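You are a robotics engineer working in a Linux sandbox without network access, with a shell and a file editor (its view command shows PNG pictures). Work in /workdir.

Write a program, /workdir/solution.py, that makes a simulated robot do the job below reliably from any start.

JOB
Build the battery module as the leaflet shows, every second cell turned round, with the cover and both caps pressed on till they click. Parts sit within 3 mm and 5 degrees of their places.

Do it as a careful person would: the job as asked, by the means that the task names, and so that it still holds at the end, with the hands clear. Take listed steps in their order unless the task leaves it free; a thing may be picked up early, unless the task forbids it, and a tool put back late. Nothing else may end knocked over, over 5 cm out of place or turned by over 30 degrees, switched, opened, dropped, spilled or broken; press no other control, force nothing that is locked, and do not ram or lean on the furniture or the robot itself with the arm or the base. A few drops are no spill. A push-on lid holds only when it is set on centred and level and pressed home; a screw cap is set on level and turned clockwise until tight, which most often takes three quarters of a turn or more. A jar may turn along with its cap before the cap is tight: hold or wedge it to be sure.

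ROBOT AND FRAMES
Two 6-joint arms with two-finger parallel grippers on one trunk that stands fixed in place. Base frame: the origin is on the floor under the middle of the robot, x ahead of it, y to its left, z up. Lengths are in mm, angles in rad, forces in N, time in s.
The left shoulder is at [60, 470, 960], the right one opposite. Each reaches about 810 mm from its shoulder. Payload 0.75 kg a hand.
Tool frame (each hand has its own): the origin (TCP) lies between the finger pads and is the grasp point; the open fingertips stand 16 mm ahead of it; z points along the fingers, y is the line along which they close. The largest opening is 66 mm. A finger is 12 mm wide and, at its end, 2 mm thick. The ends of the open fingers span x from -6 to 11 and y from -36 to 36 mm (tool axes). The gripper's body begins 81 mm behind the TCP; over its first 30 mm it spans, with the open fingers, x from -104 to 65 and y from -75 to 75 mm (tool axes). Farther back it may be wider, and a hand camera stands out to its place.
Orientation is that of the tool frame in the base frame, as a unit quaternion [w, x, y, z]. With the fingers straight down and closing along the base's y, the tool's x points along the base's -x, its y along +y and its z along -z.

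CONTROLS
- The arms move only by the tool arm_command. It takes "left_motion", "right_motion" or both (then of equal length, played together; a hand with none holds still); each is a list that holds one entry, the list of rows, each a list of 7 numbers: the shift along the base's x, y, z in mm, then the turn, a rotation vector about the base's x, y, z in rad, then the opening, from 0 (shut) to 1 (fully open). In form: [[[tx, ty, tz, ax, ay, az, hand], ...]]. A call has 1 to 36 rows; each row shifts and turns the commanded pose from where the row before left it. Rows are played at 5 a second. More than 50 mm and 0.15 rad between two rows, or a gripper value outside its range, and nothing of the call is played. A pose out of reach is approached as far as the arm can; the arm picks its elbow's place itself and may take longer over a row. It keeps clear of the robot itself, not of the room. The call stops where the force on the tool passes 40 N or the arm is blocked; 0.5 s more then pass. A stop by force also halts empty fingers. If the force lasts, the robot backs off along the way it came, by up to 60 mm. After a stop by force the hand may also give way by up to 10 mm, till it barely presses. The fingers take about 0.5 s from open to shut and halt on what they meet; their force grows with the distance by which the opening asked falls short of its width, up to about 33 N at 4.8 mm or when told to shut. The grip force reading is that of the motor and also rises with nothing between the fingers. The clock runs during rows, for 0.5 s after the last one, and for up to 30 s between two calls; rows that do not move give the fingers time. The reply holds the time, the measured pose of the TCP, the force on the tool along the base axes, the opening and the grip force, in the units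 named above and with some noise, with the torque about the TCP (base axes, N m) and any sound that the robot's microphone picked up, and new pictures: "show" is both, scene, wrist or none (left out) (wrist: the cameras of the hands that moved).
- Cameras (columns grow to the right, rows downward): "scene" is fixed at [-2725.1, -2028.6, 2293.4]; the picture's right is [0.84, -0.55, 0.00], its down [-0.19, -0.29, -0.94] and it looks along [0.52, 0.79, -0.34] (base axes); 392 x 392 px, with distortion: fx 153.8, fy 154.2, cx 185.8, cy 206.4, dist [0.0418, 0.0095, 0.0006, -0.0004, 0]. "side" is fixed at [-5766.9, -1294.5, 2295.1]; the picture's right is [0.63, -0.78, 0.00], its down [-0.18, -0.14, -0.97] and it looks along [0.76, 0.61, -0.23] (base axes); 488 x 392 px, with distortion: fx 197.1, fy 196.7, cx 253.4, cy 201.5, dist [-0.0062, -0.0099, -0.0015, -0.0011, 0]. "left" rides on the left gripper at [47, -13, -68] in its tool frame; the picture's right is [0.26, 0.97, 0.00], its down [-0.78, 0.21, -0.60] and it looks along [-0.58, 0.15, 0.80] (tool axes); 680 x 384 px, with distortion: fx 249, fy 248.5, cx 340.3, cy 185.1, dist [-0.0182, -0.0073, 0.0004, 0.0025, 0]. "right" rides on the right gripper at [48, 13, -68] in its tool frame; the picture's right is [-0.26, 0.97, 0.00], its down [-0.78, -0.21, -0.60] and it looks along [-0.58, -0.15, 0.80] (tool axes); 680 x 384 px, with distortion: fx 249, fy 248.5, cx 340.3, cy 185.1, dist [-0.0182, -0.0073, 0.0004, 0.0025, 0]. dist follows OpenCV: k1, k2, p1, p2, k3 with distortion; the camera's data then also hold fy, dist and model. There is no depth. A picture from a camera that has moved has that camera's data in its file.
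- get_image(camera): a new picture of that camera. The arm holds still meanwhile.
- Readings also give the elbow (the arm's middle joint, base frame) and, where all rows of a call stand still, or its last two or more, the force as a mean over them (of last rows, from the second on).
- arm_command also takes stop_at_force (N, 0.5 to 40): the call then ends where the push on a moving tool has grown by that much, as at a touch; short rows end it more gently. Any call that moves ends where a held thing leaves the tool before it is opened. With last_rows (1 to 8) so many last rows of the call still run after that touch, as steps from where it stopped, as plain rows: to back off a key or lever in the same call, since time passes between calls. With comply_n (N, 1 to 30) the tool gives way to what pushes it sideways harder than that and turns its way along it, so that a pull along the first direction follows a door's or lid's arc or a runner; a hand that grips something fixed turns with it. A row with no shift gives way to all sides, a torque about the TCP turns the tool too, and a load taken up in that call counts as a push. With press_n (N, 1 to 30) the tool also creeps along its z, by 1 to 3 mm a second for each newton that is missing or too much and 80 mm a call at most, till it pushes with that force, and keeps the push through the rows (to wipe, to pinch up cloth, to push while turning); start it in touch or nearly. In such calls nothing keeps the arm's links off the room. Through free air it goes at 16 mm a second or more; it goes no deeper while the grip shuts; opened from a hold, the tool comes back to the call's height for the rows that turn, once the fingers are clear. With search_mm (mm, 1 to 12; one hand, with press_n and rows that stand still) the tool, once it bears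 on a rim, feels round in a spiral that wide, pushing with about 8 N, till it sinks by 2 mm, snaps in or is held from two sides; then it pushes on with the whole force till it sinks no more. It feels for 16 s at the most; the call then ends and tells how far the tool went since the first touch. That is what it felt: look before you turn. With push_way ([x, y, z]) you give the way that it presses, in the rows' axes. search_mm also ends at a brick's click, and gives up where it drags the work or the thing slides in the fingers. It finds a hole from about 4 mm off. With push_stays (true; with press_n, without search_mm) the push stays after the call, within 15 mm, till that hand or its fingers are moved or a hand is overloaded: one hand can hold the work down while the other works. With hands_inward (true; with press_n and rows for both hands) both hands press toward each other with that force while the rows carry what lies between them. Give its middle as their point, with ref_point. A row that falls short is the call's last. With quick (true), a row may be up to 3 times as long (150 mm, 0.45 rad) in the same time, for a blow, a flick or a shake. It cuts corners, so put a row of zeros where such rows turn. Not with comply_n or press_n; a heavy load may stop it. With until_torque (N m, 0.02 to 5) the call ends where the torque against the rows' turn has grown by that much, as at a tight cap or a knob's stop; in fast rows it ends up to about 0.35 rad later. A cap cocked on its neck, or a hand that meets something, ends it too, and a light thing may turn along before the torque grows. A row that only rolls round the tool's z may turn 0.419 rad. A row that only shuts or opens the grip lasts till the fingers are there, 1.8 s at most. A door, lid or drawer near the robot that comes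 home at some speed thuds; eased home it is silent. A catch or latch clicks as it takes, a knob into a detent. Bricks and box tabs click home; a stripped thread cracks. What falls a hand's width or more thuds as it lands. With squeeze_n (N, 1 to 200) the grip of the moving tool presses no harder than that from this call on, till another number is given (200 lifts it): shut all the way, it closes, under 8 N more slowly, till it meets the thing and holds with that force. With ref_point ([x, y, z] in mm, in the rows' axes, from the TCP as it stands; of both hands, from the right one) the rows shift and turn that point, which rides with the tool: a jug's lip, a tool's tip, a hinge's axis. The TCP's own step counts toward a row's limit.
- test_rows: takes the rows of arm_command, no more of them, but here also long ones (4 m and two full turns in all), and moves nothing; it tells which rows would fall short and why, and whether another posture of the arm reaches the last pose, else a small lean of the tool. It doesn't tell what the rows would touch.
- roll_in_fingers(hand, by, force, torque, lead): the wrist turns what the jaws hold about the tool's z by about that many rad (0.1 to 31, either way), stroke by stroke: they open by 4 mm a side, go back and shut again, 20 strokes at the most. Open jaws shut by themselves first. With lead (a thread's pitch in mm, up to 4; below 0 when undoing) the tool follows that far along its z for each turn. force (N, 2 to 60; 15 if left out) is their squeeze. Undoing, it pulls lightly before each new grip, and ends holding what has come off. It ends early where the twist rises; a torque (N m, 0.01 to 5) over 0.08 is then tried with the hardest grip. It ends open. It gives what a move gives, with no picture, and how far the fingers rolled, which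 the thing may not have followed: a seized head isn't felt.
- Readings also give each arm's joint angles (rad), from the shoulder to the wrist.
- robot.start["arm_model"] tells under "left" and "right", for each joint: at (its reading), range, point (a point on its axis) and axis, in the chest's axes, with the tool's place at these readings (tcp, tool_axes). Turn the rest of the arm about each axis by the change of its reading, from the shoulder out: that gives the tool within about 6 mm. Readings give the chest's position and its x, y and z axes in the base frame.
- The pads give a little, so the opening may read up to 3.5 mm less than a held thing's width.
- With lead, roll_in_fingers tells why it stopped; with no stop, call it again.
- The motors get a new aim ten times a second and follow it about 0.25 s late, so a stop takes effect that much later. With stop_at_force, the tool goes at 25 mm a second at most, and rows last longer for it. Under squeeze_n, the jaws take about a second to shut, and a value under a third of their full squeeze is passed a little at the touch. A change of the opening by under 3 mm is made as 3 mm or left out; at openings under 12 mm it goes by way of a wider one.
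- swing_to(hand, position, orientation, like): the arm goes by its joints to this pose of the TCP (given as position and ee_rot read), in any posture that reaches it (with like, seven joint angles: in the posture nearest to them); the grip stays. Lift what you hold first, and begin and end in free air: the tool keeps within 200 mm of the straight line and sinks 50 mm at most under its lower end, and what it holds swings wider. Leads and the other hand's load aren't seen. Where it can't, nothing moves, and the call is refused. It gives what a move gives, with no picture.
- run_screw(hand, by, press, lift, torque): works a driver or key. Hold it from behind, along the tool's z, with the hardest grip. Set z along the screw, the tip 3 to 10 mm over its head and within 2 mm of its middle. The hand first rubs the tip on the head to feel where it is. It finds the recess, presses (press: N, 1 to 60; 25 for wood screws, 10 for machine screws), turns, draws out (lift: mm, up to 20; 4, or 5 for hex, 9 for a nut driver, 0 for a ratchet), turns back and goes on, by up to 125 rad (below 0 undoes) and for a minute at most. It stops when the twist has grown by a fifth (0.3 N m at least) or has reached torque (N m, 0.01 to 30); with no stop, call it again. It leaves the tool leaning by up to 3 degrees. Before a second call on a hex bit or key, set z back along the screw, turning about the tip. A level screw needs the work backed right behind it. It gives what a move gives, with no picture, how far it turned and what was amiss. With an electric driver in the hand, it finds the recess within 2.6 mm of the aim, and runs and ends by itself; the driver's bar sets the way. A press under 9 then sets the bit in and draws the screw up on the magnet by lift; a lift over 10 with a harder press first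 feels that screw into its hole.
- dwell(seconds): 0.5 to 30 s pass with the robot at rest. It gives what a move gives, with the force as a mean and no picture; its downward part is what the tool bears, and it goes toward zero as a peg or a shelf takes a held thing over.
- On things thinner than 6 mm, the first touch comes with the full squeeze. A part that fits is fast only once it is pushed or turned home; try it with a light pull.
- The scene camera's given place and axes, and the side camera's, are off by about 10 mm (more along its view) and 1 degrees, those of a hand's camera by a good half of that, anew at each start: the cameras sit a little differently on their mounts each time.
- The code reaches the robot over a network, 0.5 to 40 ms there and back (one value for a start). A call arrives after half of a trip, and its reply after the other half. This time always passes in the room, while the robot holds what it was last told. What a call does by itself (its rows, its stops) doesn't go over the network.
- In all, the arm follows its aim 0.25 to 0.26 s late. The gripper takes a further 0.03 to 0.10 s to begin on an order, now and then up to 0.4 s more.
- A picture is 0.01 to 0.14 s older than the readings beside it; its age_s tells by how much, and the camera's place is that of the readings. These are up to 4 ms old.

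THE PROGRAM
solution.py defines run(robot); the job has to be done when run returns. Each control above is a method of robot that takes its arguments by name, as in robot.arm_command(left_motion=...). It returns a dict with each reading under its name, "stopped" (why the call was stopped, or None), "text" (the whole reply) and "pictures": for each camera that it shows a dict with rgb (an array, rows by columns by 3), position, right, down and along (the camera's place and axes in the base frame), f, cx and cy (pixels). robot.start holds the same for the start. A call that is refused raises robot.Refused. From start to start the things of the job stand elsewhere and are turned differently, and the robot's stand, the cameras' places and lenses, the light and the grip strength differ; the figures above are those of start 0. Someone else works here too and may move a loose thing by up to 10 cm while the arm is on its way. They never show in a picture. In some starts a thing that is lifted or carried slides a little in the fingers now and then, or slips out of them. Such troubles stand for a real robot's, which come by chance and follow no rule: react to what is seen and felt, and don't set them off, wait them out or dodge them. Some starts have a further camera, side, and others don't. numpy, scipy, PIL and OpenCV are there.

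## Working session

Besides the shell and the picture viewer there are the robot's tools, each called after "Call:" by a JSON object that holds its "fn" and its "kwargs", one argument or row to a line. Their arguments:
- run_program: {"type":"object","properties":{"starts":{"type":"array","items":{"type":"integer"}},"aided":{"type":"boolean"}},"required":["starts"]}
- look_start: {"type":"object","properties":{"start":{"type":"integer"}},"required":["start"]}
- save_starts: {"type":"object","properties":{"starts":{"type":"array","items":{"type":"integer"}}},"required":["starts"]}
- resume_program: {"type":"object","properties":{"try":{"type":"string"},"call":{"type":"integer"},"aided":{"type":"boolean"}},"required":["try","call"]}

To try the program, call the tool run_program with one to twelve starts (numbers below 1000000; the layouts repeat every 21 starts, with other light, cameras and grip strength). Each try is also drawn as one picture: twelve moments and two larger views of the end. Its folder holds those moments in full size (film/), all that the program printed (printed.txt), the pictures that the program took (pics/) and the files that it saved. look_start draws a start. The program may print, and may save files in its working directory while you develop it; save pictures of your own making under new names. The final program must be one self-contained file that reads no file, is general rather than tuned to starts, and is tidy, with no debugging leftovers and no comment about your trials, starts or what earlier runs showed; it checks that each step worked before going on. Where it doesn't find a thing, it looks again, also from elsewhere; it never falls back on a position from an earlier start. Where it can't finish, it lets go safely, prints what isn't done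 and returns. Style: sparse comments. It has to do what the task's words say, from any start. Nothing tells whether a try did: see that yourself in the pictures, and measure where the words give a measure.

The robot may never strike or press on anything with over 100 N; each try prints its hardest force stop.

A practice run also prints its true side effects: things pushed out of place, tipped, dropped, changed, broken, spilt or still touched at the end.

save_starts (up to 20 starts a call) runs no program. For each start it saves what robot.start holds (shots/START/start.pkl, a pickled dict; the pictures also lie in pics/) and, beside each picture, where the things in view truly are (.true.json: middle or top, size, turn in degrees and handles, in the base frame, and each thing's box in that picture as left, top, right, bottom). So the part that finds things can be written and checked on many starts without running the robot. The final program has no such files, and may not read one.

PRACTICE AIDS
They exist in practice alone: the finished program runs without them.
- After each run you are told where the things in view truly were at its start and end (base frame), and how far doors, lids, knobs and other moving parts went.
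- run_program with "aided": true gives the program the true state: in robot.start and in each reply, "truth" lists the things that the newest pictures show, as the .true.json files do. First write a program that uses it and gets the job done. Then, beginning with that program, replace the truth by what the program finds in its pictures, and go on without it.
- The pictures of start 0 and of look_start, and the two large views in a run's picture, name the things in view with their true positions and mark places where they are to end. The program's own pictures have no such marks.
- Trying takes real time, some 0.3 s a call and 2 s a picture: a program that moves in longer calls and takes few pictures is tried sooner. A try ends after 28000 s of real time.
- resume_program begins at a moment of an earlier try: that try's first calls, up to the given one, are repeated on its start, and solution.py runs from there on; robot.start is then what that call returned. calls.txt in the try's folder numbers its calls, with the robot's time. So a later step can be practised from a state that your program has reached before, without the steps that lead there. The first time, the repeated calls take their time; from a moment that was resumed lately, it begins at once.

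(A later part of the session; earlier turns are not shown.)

```bash
cd /workdir; wc -l src/*.py; ls; ls dev
```

```text
   163 src/a_geometry.py
   150 src/b_shapes.py
   301 src/c_vision.py
   123 src/d_search.py
   236 src/e_arm.py
   303 src/f_world.py
   426 src/g_plan.py
    61 src/h_steps.py
   627 src/i_job.py
  2390 total
__pycache__
dev
main.py
pics
runs
shots
solution.py
src
start0
__pycache__
arm0.py
ba.py
ba2.py
build.py
bundle.py
c2.py
cam13.pkl
cam15.pkl
colstat.py
crop.py
data.py
drift.py
drops.py
ed.py
edges.py
fake.py
final.py
fingerfit.py
gt.py
inject.py
kd.pkl
kin.py
lay.py
mkcaps.py
mkset.py
models.py
mont.py
obj.pkl
ov.py
ovs.py
par.pkl
pecks.py
rec.py
rep.py
shapefit.py
shim.py
slips.py
sol_collect.py
sol_drop.py
sol_one.py
sol_std.py
t_caps.py
t_drop.py
t_grip.py
t_plan.py
t_rel.py
t_replan.py
t_see.py
t_survey.py
tr.py
vis.py
zoom.py
```

```bash
cd /workdir; cat src/i_job.py
```

```text
# ---------------------------------------------------------------- the job

# Where the left hand surveys the table from: x, y, z, heading and tilt in degrees. The right hand mirrors it.
SURVEY = [(270, 560, 1040, 0, -15), (290, 330, 1040, -5, -20), (290, 110, 1030, -15, -10), (440, 90, 1000, -40, 0),
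          (470, 250, 1010, 20, -10), (500, 480, 1020, -10, -10), (420, 330, 1020, -100, -20)]
PARKED = (310, 500, 1030, 0, 0)
SEATED = np.diag([0.8, 0.5, 0.8, 0.015, 0.03, 0.015]) ** 2
SLIPPED = np.diag([3, 0.5, 3, 0.02, 0.1, 0.02]) ** 2
ADRIFT = np.diag([5, 5, 5, 0.15, 0.15, 0.15]) ** 2
ASKEW = np.diag([2, 2, 2, 0.1, 0.1, 0.1]) ** 2
SLIPS = [(0, 0), (0, 5), (0, 8), (0, 11)] + [(s * angle, 2) for angle in (0.25, 0.5, 0.75, 1.0) for s in (1, -1)]
IN_SEAT = (1, 1, 1.2, 0.02, 0.02, 0.02)
PECKS, ATTEMPTS = 8, 20
FORCES = (7, 12, 16, 20, 23, 26, 28, 30, 32, 34)


class Held:
    """A part between the fingers, with its pose in the tool frame."""

    def __init__(self, kind, pose, width, firm):
        self.kind, self.shape, self.pose, self.width, self.firm = kind, SHAPES[kind], pose, width, bool(firm)
        self.weight, self.setbacks = WEIGHT.get(kind, 0.0), 0


def posture(arm, x, y, z, heading, tilt):
    s = np.sign(SHOULDER[arm.side][1])
    return arm.joints(frame((x, s * y, z), tool_down(np.radians(s * heading), np.radians(tilt))))


class Job:
    def __init__(self, robot):
        self.arms = [Arm(robot, side) for side in SHOULDER]
        self.world, self.steps = World(self.arms), leaflet_steps()
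        self.misses, self.eyes, self.planner, self.active = [], [], None, self.arms[0]

    # ------------------------------------------------------------ moving and looking

    def travel(self, arm, q, look=False, without=()):
        for other in self.arms:
            if other is not arm and norm(other.tool()[:3, 3] - other.pose(posture(other, *PARKED))[:3, 3]) > 60:
                self.park(other)
        self.active = arm
        self.move(arm, q, look, without)

    def move(self, arm, q, look=False, without=()):
        legs = route(self.world, arm, arm.q, q, arm.held, arm.width, without)
        if legs is None:
            raise Trouble("no clear way")
        self.glide(arm, legs, 28 if arm.held else 42, learn=0.3, look=look)

    def glide(self, arm, legs, speed, **options):
        if not arm.glide(legs, speed, **options):
            raise Trouble(arm.reply["stopped"] or "out of reach")
        if arm.held and not arm.holds():
            raise Trouble(f"the {arm.held.kind} slipped out")

    def park(self, arm):
        self.move(arm, posture(arm, *PARKED))

    def shift(self, arm, T, speed=12, **options):
        self.glide(arm, [straight(arm, arm.tool(), T, arm.weight())], speed, **options)

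    def see(self, arm):
        view = arm.view()
        self.world.observe(arm, view)
        view.bare, self.eyes = self.world.map(arm, view), self.eyes[-3:] + [view.pose[:3, 3]]
        snap(view, self.world.scene(arm, view), "see")  # DBG
        return view

    def survey(self):
        views = []
        for arm in self.arms:
            arm.swing(posture(arm, *PARKED))
        for arm in self.arms:
            for spot in SURVEY:
                if arm.glide([np.linspace(arm.q, posture(arm, *spot), 20)], learn=0.3, look=True):
                    views.append((arm, arm.view()))
            arm.glide([np.linspace(arm.q, posture(arm, *PARKED), 20)], learn=0.3)
        self.world.take_stock(views)

    def look_at(self, point, distances, earlier=(), without=()):
        """Takes a picture of the point, from a side other than the earlier places of the camera."""
        options = [(cost + sum(4 * max(1 - norm(eye - e) / 130, 0) for e in earlier) + 0.7 * (arm is not self.active), arm, q)
                   for arm in self.arms for cost, q, eye in viewpoints(self.world, arm, point, distances, without)]
        for _, arm, q in sorted(options, key=lambda o: o[0])[:8]:
            if route(self.world, arm, arm.q, q, None, arm.width) is not None:
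                self.travel(arm, q)
                arm.grip(OPEN, 3, look=True)
                return self.see(arm)

    def hunt(self, kind, looks=14):
        """Looks for a lacking part: round its last place, where the mat has been hidden, and then all over."""
        world, eyes, count = self.world, [], len(self.world.all(kind))
        odds = 1 + 60.0 * cv2.erode(np.uint8(world.mat < 1), np.ones((3, 3)))
        if kind in world.lost:
            odds += 200 * np.exp(-(norm(world.grid - world.lost[kind]) / 110) ** 2)
        spots = frame(np.dstack([world.grid, np.full(odds.shape, TABLE + 5)]).reshape(-1, 3))
        odds *= world.table & (clearance(spots, np.zeros((1, 4)), solids(world), False).reshape(odds.shape) > 12)
        odds /= 1 + (np.min([norm(world.grid - p[:2]) for p in SHOULDER.values()], 0) / 720) ** 24
        for look in range(looks):
            if look == 3:
                world.fallen.add(kind)
            spot = world.grid.reshape(-1, 2)[cv2.blur(odds, (31, 31)).argmax()]
            view = self.look_at(np.r_[spot, TABLE + 10], (230, 320, 420), eyes)
            dbg("hunt", kind, spot, view is not None)  # DBG
            odds *= 1 - 0.6 * np.exp(-(norm(world.grid - spot) / 120) ** 2)
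            if view:
                eyes.append(view.pose[:3, 3])
                odds[view.bare] *= 0.1
            if len(world.all(kind)) > count:
                return True
        return False

    def lose(self, kind, pose):
        """Notes where a part has got away, and looks for it there."""
        self.world.fallen.add(kind)
        self.world.lost[kind] = apply(pose, SHAPES[kind].middle)[:2]
        if kind in self.world.lacking():
            with suppress(Trouble):
                self.hunt(kind, 4)

    # ------------------------------------------------------------ picking

    def shunned(self, arm, thing):
        G = grasps(thing.kind)
        costs = np.zeros(len(G.cost))
        for a, T in self.misses:
            costs += 2.5 * (a is arm) * (np.abs((thing.pose @ G.pose - T) * (100, 100, 100, 1)).max((1, 2)) < 25)
        return costs

    def hover(self, arm, T):
        """A posture drawn back from this tool pose, so that the camera shows what the fingers were at."""
        for back, up in ((45, 12), (35, 22), (60, 30), (20, 25), (0, 30)):
            q = arm.joints(within_reach(arm, shifted(T @ frame((0, 0, -back)), up * UP)))
            if room(arm, q[None], hand_balls(OPEN), solids(self.world))[0] > 4 and route(self.world, arm, arm.q, q, None, arm.width):
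                return q

    def fetch(self, step):
        things = [thing for thing in self.world.all(step.kind) if thing.loose]
        things = [thing for thing in things if norm((thing.pose - step.place(self.world))[:2, 3]) < 60] or things
        self.planner, G = Planner(self.world, step), grasps(step.kind)
        lying = [thing for thing in things if thing.kind in WEIGHT and not thing.upright()]
        picks = self.planner.picks([thing for thing in things if thing not in lying or thing.pose[2, 2] > 0.5], self.shunned)
        plans = itertools.chain([plan for plan in picks if plan.thing not in lying or G.firm[plan.grasp]][:24],
                                *(itertools.islice(raisings(self.world, thing, self.shunned), 12) for thing in lying))
        for plan in plans:
            arm, pose, tipping = plan.arm, G.pose[plan.grasp], plan.goal.ndim == 3
            T = plan.thing.pose @ planar(0, 0, 0, plan.tweak.skew) @ pose
            held, q = Held(step.kind, inv(pose), G.width[plan.grasp], G.firm[plan.grasp]), arm.joints(T)
            if tipping:
                held.weight /= 2
            elif (plan.thing.on_mat() and arm.overload(q, held.weight) > 0.3
                  and not retreat(self.world, arm, q, held, [plan.thing], RESERVE)):
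                continue
            hover = self.hover(arm, T)
            if hover is None:
                continue
            dbg("pick", step.name, arm.side, plan.thing.pose[:3, 3], "cost %.1f" % plan.cost, plan.tweak[1:3], plan.final, "tilt %.0f" % np.degrees(np.arccos(-T[2, 2])), held.width, "over %.1f q2 %.2f" % (arm.overload(q, held.weight), q[2]), "" if plan.thing.upright() else "LYING")  # DBG
            expected = plan.thing.pose
            if self.grasp(plan, held, hover):
                if tipping:
                    self.tip(arm, plan.thing.pose @ inv(expected) @ plan.goal)
                else:
                    self.lift(arm, plan.tweak.skew)
                self.misses.pop()
            return
        for thing in things:
            self.look_at(thing.middle(), (170, 250), self.eyes, [thing])
        if not any(thing in self.world.things and self.coax(thing) for thing in things):
            raise Trouble(f"no way to pick the {step.kind}")

    def coax(self, thing):
        """Slides a part that can't be gripped where it lies to a better spot, if there is a way."""
        for arm, T, d in itertools.islice(drags(self.world, thing), 8):
            above, low = arm.joints(shifted(T, 20 * UP)), shifted(T, -6 * UP)
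            if route(self.world, arm, arm.q, above, None, 0) is not None:
                dbg("coax", arm.side, T[:3, 3], d, np.degrees(np.arccos(-T[2, 2])))  # DBG
                arm.grip(0, 3)
                self.travel(arm, above)
                self.world.remove(thing)
                with suppress(Trouble):
                    self.shift(arm, low, 5)
                    self.glide(arm, [straight(arm, low, shifted(low, d))], 10)
                dbg("coaxed", (arm.tool() - T)[:3, 3], arm.force)  # DBG
                self.shift(arm, shifted(arm.tool(), 40 * UP))
                self.lose(thing.kind, shifted(thing.pose, d))
                return True

    def grasp(self, plan, held, hover):
        """Closes the fingers on a part, unless a close look shows it to be elsewhere."""
        arm, thing = plan.arm, plan.thing
        before, opening = thing.pose, min(held.width + 2 * plan.tweak.spare, OPEN)
        self.travel(arm, hover)
        arm.anchor()
        arm.grip(OPEN, 3, look=True)
        view = self.see(arm)
        pose = thing.pose @ planar(0, 0, 0, plan.tweak.skew)
        T = pose @ inv(held.pose)
        if thing not in self.world.things or norm((thing.pose - before)[:3, 3]) > 12:
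            dbg("moved")  # DBG
            return False
        self.misses.append((arm, T))
        if thing not in view.measured:
            self.refind(arm, view, thing)
            raise Trouble(f"the {thing.kind} does not show as expected")
        if room(arm, arm.joints(T[None]), hand_balls(opening), solids(self.world, [thing]))[0] < 0:
            raise Trouble(f"something is in the way of the {thing.kind}")
        pad = frame(apply(T, PAD), turn(2, np.arctan2(T[1, 1], T[0, 1])))
        arm.grip(opening, 2)
        over = arm.joints(shifted(T, 18 * UP))
        leg = straight(arm, arm.tool(), arm.pose(over))
        if room(arm, leg, hand_balls(arm.width), solids(self.world)).min() > 3:
            self.glide(arm, [leg], 14, learn=0.3)
        else:
            self.move(arm, over)
        arm.settle(shifted(pad, 18 * UP), inv(T) @ pad, (2.5, 2.5, 3, 0.03, 0.03, 0.03), 3)
        self.shift(arm, T, 8)
        arm.settle(pad, inv(T) @ pad, (1.5, 1.5, 1.2, 0.03, 0.03, 0.03), 5)
        if norm(arm.error(pad, inv(T) @ pad)[:3]) > 8:
            raise Trouble(f"the hand does not get to the {thing.kind}")
        if thing.kind == "separator" and held.width > 15 and not thing.upright():
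            arm.dip(4)
        dbg("at pick", arm.error(pad, inv(T) @ pad))  # DBG
        arm.grip(0, 6)
        dbg("width", arm.width, arm.error(pad, inv(T) @ pad))  # DBG
        if not max(held.width - 4.5, 0.6) < arm.width < held.width + 9:
            arm.grip(max(opening, arm.width + 8))
            self.shift(arm, shifted(arm.tool(), 35 * UP))
            self.world.remove(thing)
            self.lose(thing.kind, thing.pose)
            raise Trouble(f"missed the {thing.kind}")
        held.pose = inv(arm.tool()) @ pose
        held.pose[1, 3] -= apply(held.pose @ inv(pose), pad[:3, 3])[1]
        held.pose = inv(unspun(held.kind, inv(held.pose[None]))[0])
        self.world.remove(thing)
        arm.held, held.width = held, max(held.width, arm.width)
        return True

    def refind(self, arm, view, thing):
        """Allows for a part having been nudged; if it still does not fit, here or from elsewhere, it is searched for."""
        self.world.remove(thing)
        thing = self.world.add(Thing(thing.kind, thing.pose, NUDGED))
        if self.world.measure(arm, view, thing):
            self.misses.pop()
            return self.world.adjust(2)
        view = self.look_at(thing.middle(), (170, 250), self.eyes, [thing])
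        if view and thing not in view.measured:
            self.world.remove(thing)
            self.lose(thing.kind, thing.pose)

    def lift(self, arm, skew):
        held = arm.held
        if arm.overload(arm.q, held.weight) > 0.3 or not held.firm:
            self.draw_in(arm)
        if held.firm:
            self.shift(arm, shifted(arm.tool(), 40 * UP), 10, look=True)
            self.check_grip(arm, 1, [held.pose @ planar(0, 0, 0, -share * skew) for share in (1, 0.5) if skew])

    def tip(self, arm, poses):
        """Leads a fallen part through these poses, with its edge on the table, and lets go."""
        try:
            self.glide(arm, [arm.joints(poses @ inv(arm.held.pose))], 10)
            dbg("tipped", arm.error(poses[-1], arm.held.pose))  # DBG
            self.world.add(Thing(arm.held.kind, at_rest(arm.held.shape, poses[-1]), ROUGHLY))
        finally:
            self.world.lost[arm.held.kind] = (arm.tool() @ arm.held.pose)[:2, 3]
            self.release(arm, 8)
        self.shift(arm, shifted(arm.tool(), 35 * UP))

    def draw_in(self, arm):
        legs = retreat(self.world, arm, arm.q, arm.held)
        if legs is None:
            raise Trouble(f"no room to draw the {arm.held.kind} in")
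        dbg("draw in", [len(l) for l in legs], "aside %.2f" % (legs[1][-1] - legs[1][0])[0], arm.q[1:3], legs[3][-1, 1:3])  # DBG
        if legs[1][0, 0] != legs[1][-1, 0] or len(legs[2]) > 3:
            self.glide(arm, legs[:3], 14)
        self.glide(arm, legs[3:], 10, dragging=True)
        dbg("drawn", log(inv(arm.pose(legs[3][-1]) @ arm.held.pose) @ arm.tool() @ arm.held.pose), arm.force)  # DBG

    def check_grip(self, arm, firm=0.25, guesses=()):
        """Measures how the part sits in the fingers. Only a clearly better fit counts as a slip."""
        view, held = arm.view(), arm.held
        view.pose = arm.pose(view.q) @ arm.mount
        others, A = self.world.scene(arm, view)[:-1], adjoint(inv(frame(-PAD) @ held.pose))
        expected = inv(arm.mount) @ held.pose  # DBG
        poses = [frame(PAD - slide * arm.tool()[2, :3], turn(1, angle)) @ frame(-PAD) @ held.pose for angle, slide in SLIPS]

        def fit(pose, spread, reaches=(24, 12, 6, 3, 3)):
            return view.fit(held.shape, inv(arm.mount) @ pose, A @ spread @ A.T, others, reaches)
< truncated lines 290-329 >
...sert(arm, step, plan)
            above = postures(arm, shifted(plan.goal, height * UP)[None] @ inv(held.pose))[0]
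            if route(self.world, arm, arm.q, above, held, arm.width) is not None:
                dbg("place", step.name, plan.goal[:3, 3], "cost %.1f" % plan.cost, plan.lift, plan.final, "over %.1f q2 %.2f" % (arm.overload(above, held.weight), above[2]))  # DBG
                self.travel(arm, above, look=True)
                checkpoint(self, "above")  # DBG
                return self.insert(arm, step, plan) if plan.final else self.set_down(arm, plan.goal)
            if arm.overload(arm.q, held.weight) > RESERVE:
                break
        if arm.overload(arm.q, held.weight) and retreat(self.world, arm, arm.q, held):
            return self.draw_in(arm)
        if held.setbacks < 2:
            raise Trouble(f"no way to place the {held.kind}")
        self.put_away(arm)

    def headroom(self, arm):
        """How far the hand can go straight down before it or its load meets something."""
        depths = np.arange(0, 300, 2.0)
        gaps = clearance(shifted(arm.tool(), -depths[:, None] * UP), hand_balls(arm.width, arm.held), solids(self.world))
        return depths[np.r_[gaps[1:] < min(gaps[0] - 0.5, 0), True].argmax()]

    def put_away(self, arm):
        """Sets the held part down on the table: right below if that is free, else at the nearest place in reach."""
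        held, T = arm.held, arm.tool() @ arm.held.pose
        if underside(held.shape, T) - self.headroom(arm) < 5 and self.world.on_table(T[None, :2, 3])[0]:
            return self.stand(arm, ROUGHLY)
        places = np.vstack([staging_places(self.world, held.kind, rest, solids(self.world))
                            for rest in {UPRIGHT, *LAYS.get(held.kind, [])}])
        above = arm.joints(shifted(places, 15 * UP) @ inv(held.pose))
        costs = strain(above) + 0.01 * norm((places - T)[:, :2, 3]) + 9 * norm((places - T)[:, 2, :3])
        for k in np.argsort(costs)[:20]:
            if route(self.world, arm, arm.q, above[k], held, arm.width) is not None:
                self.travel(arm, above[k], look=True)
                return self.set_down(arm, places[k])
        raise Trouble(f"nowhere to put the {held.kind}")

    def set_down(self, arm, place):
        held, over = arm.held, shifted(place, 7 * UP)
        try:
            self.check_grip(arm)
        except Trouble:
            self.world.fallen.add(held.kind)
        self.shift(arm, over @ inv(held.pose), 8, learn=0.3)
        level = frame(apply(over, held.shape.middle))
        arm.settle(level, held.pose @ inv(over) @ level, (6, 6, 3, 0.02, 0.02, 0.08), 4)
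        self.stand(arm, NEARBY)

    def stand(self, arm, spread):
        """Lowers the part that is held just over the table onto it, and lets go."""
        held = arm.held
        self.shift(arm, shifted(arm.tool(), -(underside(held.shape, arm.tool() @ held.pose) + 2) * UP), 4)
        thing = Thing(held.kind, at_rest(held.shape, arm.tool() @ held.pose), spread)
        dbg("set down", log(arm.tool() @ held.pose))  # DBG
        self.release(arm, 8)
        if not self.world.add(thing).upright() or held.kind == "separator" or held.setbacks:
            self.world.fallen.add(held.kind)
            thing.spotted = np.inf
        self.shift(arm, shifted(arm.tool(), 35 * UP))

    def release(self, arm, spare):
        arm.grip(arm.held.width + 2 * spare, 4)
        arm.held = None

    def loosen(self):
        """Allows for the module having given a little."""
        self.world.renew(self.world.all("case")[0])
        for step in self.steps:
            step.thing = step.thing and self.world.renew(step.thing)

    def expect(self, step, pose):
        self.world.remove(step.thing)
        step.thing = None
        self.loosen()
        step.thing = self.world.add(Thing(step.kind, pose, IN_SEAT, loose=False))

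    def pass_gate(self, arm, goal, gate):
        """Pecks at the likeliest spot that is left till the part sinks in, and tells where that was."""
        held, spots = arm.held, np.stack(np.mgrid[-4:4.1:0.5, -4:4.1:0.5], -1).reshape(-1, 2)
        height, play, size = gate.height, np.array([gate.x, gate.y]), held.shape.high - held.shape.low
        chance = 1 / (1 + norm(spots) ** 2 / 4) ** 2
        fits = np.exp(-(((spots[:, None] - spots) / play) ** 2).sum(2) / 1.5)
        middle = shifted(goal, height * UP) @ frame((0, gate.shift, 0), turn(0, gate.lean))
        for peck in range(PECKS):
            lean = 0.015 + 0.006 * peck * (arm.overload(arm.q, held.weight) > 0)
            tolerance = np.r_[0.55 * play, 1.5, lean, lean, 0.8 * play.min() / size[:2].max() if held.shape.turns else 0.3]
            spot = frame(np.r_[spots[(fits @ chance).argmax()], 0])
            arc = arm.jacobian(arm.q, middle[:3, 3])[:3, 1]
            self.shift(arm, shifted(middle @ spot, 4 * arc / arc[2]) @ inv(held.pose), 8)
            ok = arm.settle(shifted(middle @ spot, 3 * arc / arc[2]), held.pose, tolerance, 6)
            before = arm.error(middle, held.pose)
            arm.dip(before[2] + 7)
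            after = arm.error(middle, held.pose)
            if gate.snug and after[2] > -gate.drop:
                dbg("snug", after)  # DBG
                arm.dip(14)
                after = arm.error(middle, held.pose)
            dbg("gate", height, spot[:2, 3], ok, before, after)  # DBG
            if after[2] < -gate.drop + 0.6 * peck * gate.snug or gate.snug and peck == 4:
                return goal @ spot
            chance *= 1 - 0.85 * fits[norm(spots - before[:2] + before[2] * arc[:2] @ middle[:2, :2] / arc[2]).argmin()]
            self.shift(arm, shifted(arm.tool(), (4 - after[2]) * UP), 4, look=True)
            self.check_grip(arm)
        raise Trouble(f"the {held.kind} does not go in")

    def insert(self, arm, step, plan):
        held, own = arm.held, inv(step.seat(self.world)) @ plan.goal
        self.check_grip(arm)
        self.see(arm)
        goal = step.seat(self.world) @ own
        for gate in step.gates:
            if plan.lift < gate.height < arm.error(goal, held.pose)[2] + gate.drop:
                goal = self.pass_gate(arm, goal, gate)
        if step.kind in CLICKING:
            goal = shifted(goal, max(arm.error(goal, held.pose)[2], 0) * UP)
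        elif arm.error(goal, held.pose)[2] > plan.lift + 1:
            self.shift(arm, shifted(goal, plan.lift * UP) @ inv(held.pose), 6)
        dbg("end", arm.error(goal, held.pose), arm.force)  # DBG
        self.release(arm, 3)
        self.expect(step, goal @ frame(R=inv(own)[:3, :3] @ turn(2, np.arctan2(own[1, 0], own[0, 0]))))
        T = arm.tool()
        self.shift(arm, shifted(T, 25 * UP))
        hover = self.hover(arm, T)
        if hover is not None:
            self.move(arm, hover)
            arm.grip(OPEN, 3, look=True)
            self.see(arm)
        dbg("placed", step.thing.seen, step.offset(self.world), true(step))  # DBG

    # ------------------------------------------------------------ pressing and checking

    def clicked(self):
        return any(arm.snaps for arm in self.arms)

    def press(self, step):
        """Presses straight down on a part's top, harder and harder, and tells whether it is heard or felt to be home."""
        if step.kind in CLICKING and self.clicked():
            return True
        seat = step.seat(self.world)
        goal = frame(np.r_[(seat if step.kind in SMALL else step.thing.pose)[:2, 3], seat[2, 3] + TOPS[step.kind]])
        proud = max(step.offset(self.world)[2], 0)
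        for arm, T, tip in pokes(self.world, goal[:3, 3], [step.thing], self.active)[:8]:
            above = arm.joints(shifted(T, (proud + 20) * UP))
            if route(self.world, arm, arm.q, above, None, arm.width) is not None:
                break
        else:
            raise Trouble(f"no way to press the {step.kind}")
        self.travel(arm, above)
        arm.grip(0, 3)
        held = inv(T) @ goal
        self.shift(arm, shifted(T, (proud + 7) * UP), 8)
        arm.settle(shifted(goal, (proud + 6) * UP), held, (1.2, 1.2, 2.5, 0.04, 0.04, 0.1), 6)
        for _ in range(3):
            height = arm.error(goal, held)[2]
            arm.dip(min(height + 4, 14))
            if height < 10:
                break
        q, touch = arm.q, arm.error(goal, held)
        dbg("touch", arm.side, np.degrees(np.arccos(-T[2, 2])), touch)  # DBG
        for force in FORCES:
            pressed = arm.lean(q, tip, force)
            now = arm.error(goal, held)
            dbg("lean", force, now[:3], arm.force)  # DBG
            down = self.clicked() if step.kind in CLICKING else now[2] < 1.5 or force >= HARDEST[step.kind]
            if down or not pressed or norm((now - touch)[:2]) > 6:
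                break
        arm.lean(q, tip, 0)
        home = self.clicked() if step.kind in CLICKING else abs(now[2]) < 2.3
        self.expect(step, shifted(seat, (not home) * max(now[2], 0) * UP))
        self.shift(arm, shifted(arm.tool(), 25 * UP))
        return home

    def inspect(self, step):
        """Looks at a part in the module, from several sides if need be, and tells whether it is in its place."""
        eyes = []
        while True:
            distance, angle, _ = step.offset(self.world)
            if step.thing.seen and not step.thing.stray and step.thing.favour >= 0 and distance < 2.7 and angle < 0.07:
                return True
            if len(eyes) == 3:
                return False
            view = self.look_at(apply(step.thing.pose, TOPS[step.kind] * UP), (120, 160), eyes, [step.thing])
            eyes.append(view.pose[:3, 3] if view else np.zeros(3))
            dbg("inspect", step.thing.seen, step.offset(self.world), true(step))  # DBG

    def locate(self, step):
        """Searches round its seat for a part that is not as expected, and tells whether it was found."""
        thing, seat = step.thing, step.seat(self.world)
        view = self.look_at(apply(seat, TOPS[step.kind] * UP), (160, 200), self.eyes, [thing])
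        if view is None:
            return False
        others, middle = self.world.scene(self.active, view, thing), frame(thing.shape.middle)
        starts = [shifted(seat, height * UP) @ middle @ frame(R=turn(axis, tilt)) @ inv(middle)
                  for height in (0, step.gates[-1].height) for axis, tilt in ((0, 0), (0, 0.3), (0, -0.3), (1, 0.3), (1, -0.3))]
        fits = [view.fit(thing.shape, inv(view.pose) @ start, ADRIFT, others, (24, 12, 6, 3, 3)) for start in starts]
        best = max(filter(None, fits), key=lambda fit: fit.match, default=None)
        dbg("locate", best and (best.match, log(inv(seat) @ view.pose @ best.pose)))  # DBG
        if best is None or best.match < 0.72:
            return False
        self.expect(step, view.pose @ best.pose)
        return self.world.measure(self.active, view, step.thing)

    def finish(self, step):
        """Sees a part home. One that will not go home is left to be picked up again."""
        found = False
        for attempt in range(4):
            felt = (attempt > 0 or step.kind in CLICKING + ("link",)) and self.press(step)
            shown = self.inspect(step)
            if step.kind == "cell" and step.thing.favour < -8:
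                found = True
                break
            step.done = felt or shown and step.kind not in CLICKING
            if step.done:
                return
            found = self.locate(step)
            distance, angle, proud = step.offset(self.world)
            if found and (distance ** 2 - proud ** 2 > 3.5 ** 2 or angle > 0.15) or not found and attempt:
                break
        pose = step.thing.pose @ (HALF_TURN if step.thing.favour < -8 else frame())
        dbg("UNDO", found)  # DBG
        self.world.remove(step.thing)
        step.thing = None
        if found:
            self.world.add(Thing(step.kind, pose, IN_SEAT))
        self.lose(step.kind, pose)

    def recover(self, step):
        """Notes a setback, and where a part has left the fingers."""
        for arm in self.arms:
            held = arm.held
            if held and arm.holds():
                held.setbacks += 1
                arm.anchor()
            elif held:
                T, arm.held = arm.tool() @ held.pose, None
                dbg("DROPPED", held.kind, T[:3, 3])  # DBG
                if norm((T - step.place(self.world))[:2, 3]) < 15:
                    self.expect(step, step.seat(self.world))
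                else:
                    self.lose(held.kind, T)
            if not arm.held and room(arm, arm.q[None], hand_balls(arm.width), solids(self.world))[0] < 4:
                with suppress(Trouble):
                    self.shift(arm, shifted(arm.tool(), 35 * UP))

    def find(self, step):
        """Makes sure that the case and a part for this step are found."""
        for kind in ("case", step.kind):
            if not any(thing.loose or kind == "case" for thing in self.world.all(kind)) and not self.hunt(kind):
                raise Stuck(f"no {kind} found")

    def achieve(self, step):
        for arm in self.arms:
            arm.snaps = 0
        for _ in range(ATTEMPTS):
            checkpoint(self, step.name)  # DBG
            carrier = next((arm for arm in self.arms if arm.held), None)
            try:
                if carrier:
                    self.unload(carrier, step)
                elif step.thing:
                    self.finish(step)
                else:
                    self.find(step)
                    self.fetch(step)
            except Trouble as trouble:
                dbg("TROUBLE", str(trouble)[:100])  # DBG
                self.recover(step)
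            if step.done:
                return
        raise Stuck(f"the {step.name} does not get into its place")

    def leave(self):
        """Lets go of what is still held, as low down as can be, and takes the hands away."""
        for arm in sorted(self.arms, key=lambda arm: arm is not self.active):
            if arm.held:
                with suppress(Trouble):
                    self.put_away(arm)
            if arm.held:
                with suppress(Trouble):
                    self.shift(arm, shifted(arm.tool(), -self.headroom(arm) * UP), 4)
                self.release(arm, 8)
            for _ in range(3):
                with suppress(Trouble):
                    self.park(arm)
                    break
                with suppress(Trouble):
                    self.shift(arm, shifted(arm.tool(), 50 * UP))


def run(robot):
    job = Job(robot)
    try:
        job.survey()
        for step in job.steps:
            job.achieve(step)
    except (Stuck, Trouble, np.linalg.LinAlgError) as reason:
        print("Stopped:", reason)
    job.leave()
    undone = [step.name for step in job.steps if not step.done]
    print("Not done: " + ", ".join(undone) if undone else "The battery module is built.")
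```

```bash
cd /workdir; sed -n 286,332p src/i_job.py; cat src/h_steps.py
```

```text
        poses = [frame(PAD - slide * arm.tool()[2, :3], turn(1, angle)) @ frame(-PAD) @ held.pose for angle, slide in SLIPS]

        def fit(pose, spread, reaches=(24, 12, 6, 3, 3)):
            return view.fit(held.shape, inv(arm.mount) @ pose, A @ spread @ A.T, others, reaches)

        edge_on = held.kind == "separator" and held.width < 15
        if edge_on:  # its colour then tells more than its edges
            k = np.argmin([view.misfit(inv(arm.mount) @ pose, others) * (1 + 2 * abs(angle)) + 100 * (slide > 0) + 100 * (angle != 0)
                           for pose, (angle, slide) in zip(poses, SLIPS)])
            held.pose, firm = poses[k], 1 if k else firm
            guesses = [(poses[k], SLIPPED, 0.92)] if SLIPS[k][0] else [(pose, SEATED, 0.92) for pose in poses[:4]]
        else:
            guesses = [(pose, ASKEW, 0.92) for pose in guesses]
            guesses += [(pose, SLIPPED, 0.92 if abs(angle) < 0.6 else 0.65) for pose, (angle, _) in zip(poses, SLIPS)]
        best = fit(held.pose, SEATED * firm ** 2, (10, 5, 3) if firm > 0.5 else (3,))
        bar = (1.2 * best.match + 0.05 if held.kind in SMALL else best.match + 0.07) if best else 0
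        for pose, spread, limit in guesses:
            other = bar < limit and fit(pose, spread)
            if other and other.match > bar and other.hits > 30:
                dbg("slip?", best and best.match, other.match)  # DBG
                best, bar = other, other.match + 0.02
        dbg("grip", best and (best.match, best.hits, log(inv(expected) @ best.pose)), arm.width)  # DBG
        snap(view, [(held.shape, best.pose if best else expected)] + others, "grip")  # DBG
        if best and best.match > 0.4:
            held.pose = arm.mount @ best.pose
        elif not edge_on:
            raise Trouble(f"the {held.kind} does not show in the fingers")

    # ------------------------------------------------------------ placing

    def unload(self, arm, step):
        held = arm.held
        if not held.firm:
            return self.stand(arm, ROUGHLY)
        if held.setbacks >= (5 if held.kind == "separator" else 3):
            return self.put_away(arm)
        if held.setbacks and underside(held.shape, arm.tool() @ held.pose) < 3:
            self.lift(arm, 0)
        skip = held.setbacks // 2
        for plan in itertools.chain(itertools.islice(self.planner.places(arm), skip, 12), itertools.islice(self.planner.places(arm), skip)):
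            height, error = step.gates[0].height + 20 if plan.final else 15, arm.error(plan.goal, held.pose)
            if plan.final and norm(error[:2]) < 10 and error[2] < height - 10 and norm(error[3:]) < 0.2:
                arm.play([], look=True)
                return self.insert(arm, step, plan)
            above = postures(arm, shifted(plan.goal, height * UP)[None] @ inv(held.pose))[0]
            if route(self.world, arm, arm.q, above, held, arm.width) is not None:
                dbg("place", step.name, plan.goal[:3, 3], "cost %.1f" % plan.cost, plan.lift, plan.final, "over %.1f q2 %.2f" % (arm.overload(above, held.weight), above[2]))  # DBG
# ---------------------------------------------------------------- the leaflet's steps

FLOOR, RIB, WASHER, COVER, HOLE = 5.0, 25.0, 104.0, 92.2, 27.0
# A narrow on a part's way down: its height over the seat, the play along x and y, the drop that shows it is passed,
# and the shift along y and lean with which to meet it. In a snug one the part rubs, and may be let go to find its way.
Gate = namedtuple("Gate", "height x y drop shift lean snug", defaults=[3.5, 0, 0, False])
GATES = {"cell": [Gate(95, 3.0, 2.4), Gate(56, 2.6, 2.4), Gate(18, 2.6, 1.3, snug=True)],
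         "cell by the wall": [Gate(95, 3.0, 2.2, 3.5, -1.6, 0.015), Gate(56, 2.6, 2.2, 3.5, -0.8, 0.02),
                              Gate(18, 2.6, 1.4, 3.5, 0.5, 0.022, True)],
         "separator": [Gate(76.5, 3.0, 1.2), Gate(36, 2.8, 2.0)], "link": [Gate(12, 1.6, 1.6)],
         "cover": [Gate(8.2, 1.0, 2.0, 2.8)], "red cap": [Gate(6, 1.2, 1.2, 2.3)], "black cap": [Gate(6, 1.2, 1.2, 2.3)]}
CLICKING = ("cover", "red cap", "black cap")
HARDEST = {"cell": 16, "separator": 7, "link": 23}
TOPS = {"cell": 95.0, "separator": 93.2, "link": 16.0, "cover": 51.0, "red cap": 22.0, "black cap": 22.0}


class Step:
    """A part's place in the case's frame, and how far above it the fingers may let go.

    A part that sits on others follows them where they are a little off.
    """

    def __init__(self, name, kind, x, y, z, yaw, lifts=(0,), leans=(0,), on=()):
        self.name, self.kind, self.pose, self.lifts, self.leans, self.on = name, kind, planar(x, y, z, yaw), lifts, leans, on
        self.gates, self.thing, self.done = GATES[kind], None, False

    def place(self, world):
        return world.all("case")[0].pose @ self.pose

    def seat(self, world):
        place, shift = self.place(world), np.zeros(3)
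        for step in self.on:
            point = np.r_[self.pose[0, 3], step.pose[1, 3] if len(self.on) > 1 else self.pose[1, 3], self.pose[2, 3]]
            shift += apply(step.thing.pose @ inv(step.pose), point) - apply(place @ inv(self.pose), point)
        return shifted(place, np.clip(shift / max(len(self.on), 1), -2.5, 2.5) * (1, 1, 0))

    def goals(self, world):
        """The poses that would do, with a cost for those that lean."""
        turns = SHAPES[self.kind].turns or 12
        return [(self.seat(world) @ frame(R=turn(2, k * 2 * np.pi / turns) @ turn(0, a) @ turn(1, b)), 12 * (abs(a) + abs(b)))
                for k in range(turns) for a in self.leans for b in self.leans]

    def offset(self, world):
        """How far the part is from its place, in mm and rad, and how far it stands proud of it."""
        T = inv(self.place(world)) @ self.thing.pose
        yaw, turns = np.arctan2(T[1, 0], T[0, 0]), self.thing.shape.turns
        T = T @ planar(0, 0, 0, (wrap(yaw * turns) / turns if turns else 0) - yaw)
        shift = apply(T, self.thing.shape.middle) - self.thing.shape.middle
        return norm(shift), norm(rotvec(T[:3, :3])), shift[2]


def leaflet_steps():
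    slot = {k: (2.5 - k) * PITCH for k in (1, 2, 3, 4)}
    cells = {k: Step(f"cell {k}", "cell", 0, slot[k], FLOOR, 0 if k % 2 else np.pi, (0, 4, 8, 11, 14, 15.5)) for k in (1, 3, 2, 4)}
    cells[1].gates = cells[4].gates = GATES["cell by the wall"]
    separators = [Step(f"separator {k}", "separator", 0, (2 - k) * PITCH, RIB, 0, (0, 4, 8, 14, 20, 26)) for k in (1, 2, 3)]
    links = [Step(f"link {k}-{k + 1}", "link", POST if k % 2 else -POST, (2 - k) * PITCH, WASHER, np.pi / 2,
                  (0, 3, 5, 7), (0, -0.14, 0.14), (cells[k], cells[k + 1])) for k in (1, 3, 2)]
    cover = Step("cover", "cover", 0, 0, COVER, 0)
    caps = [Step(kind, kind, -POST, slot[k], COVER + HOLE, 0, on=(cover,)) for kind, k in (("black cap", 1), ("red cap", 4))]
    return [*cells.values(), *separators, *links, cover, *caps]
```

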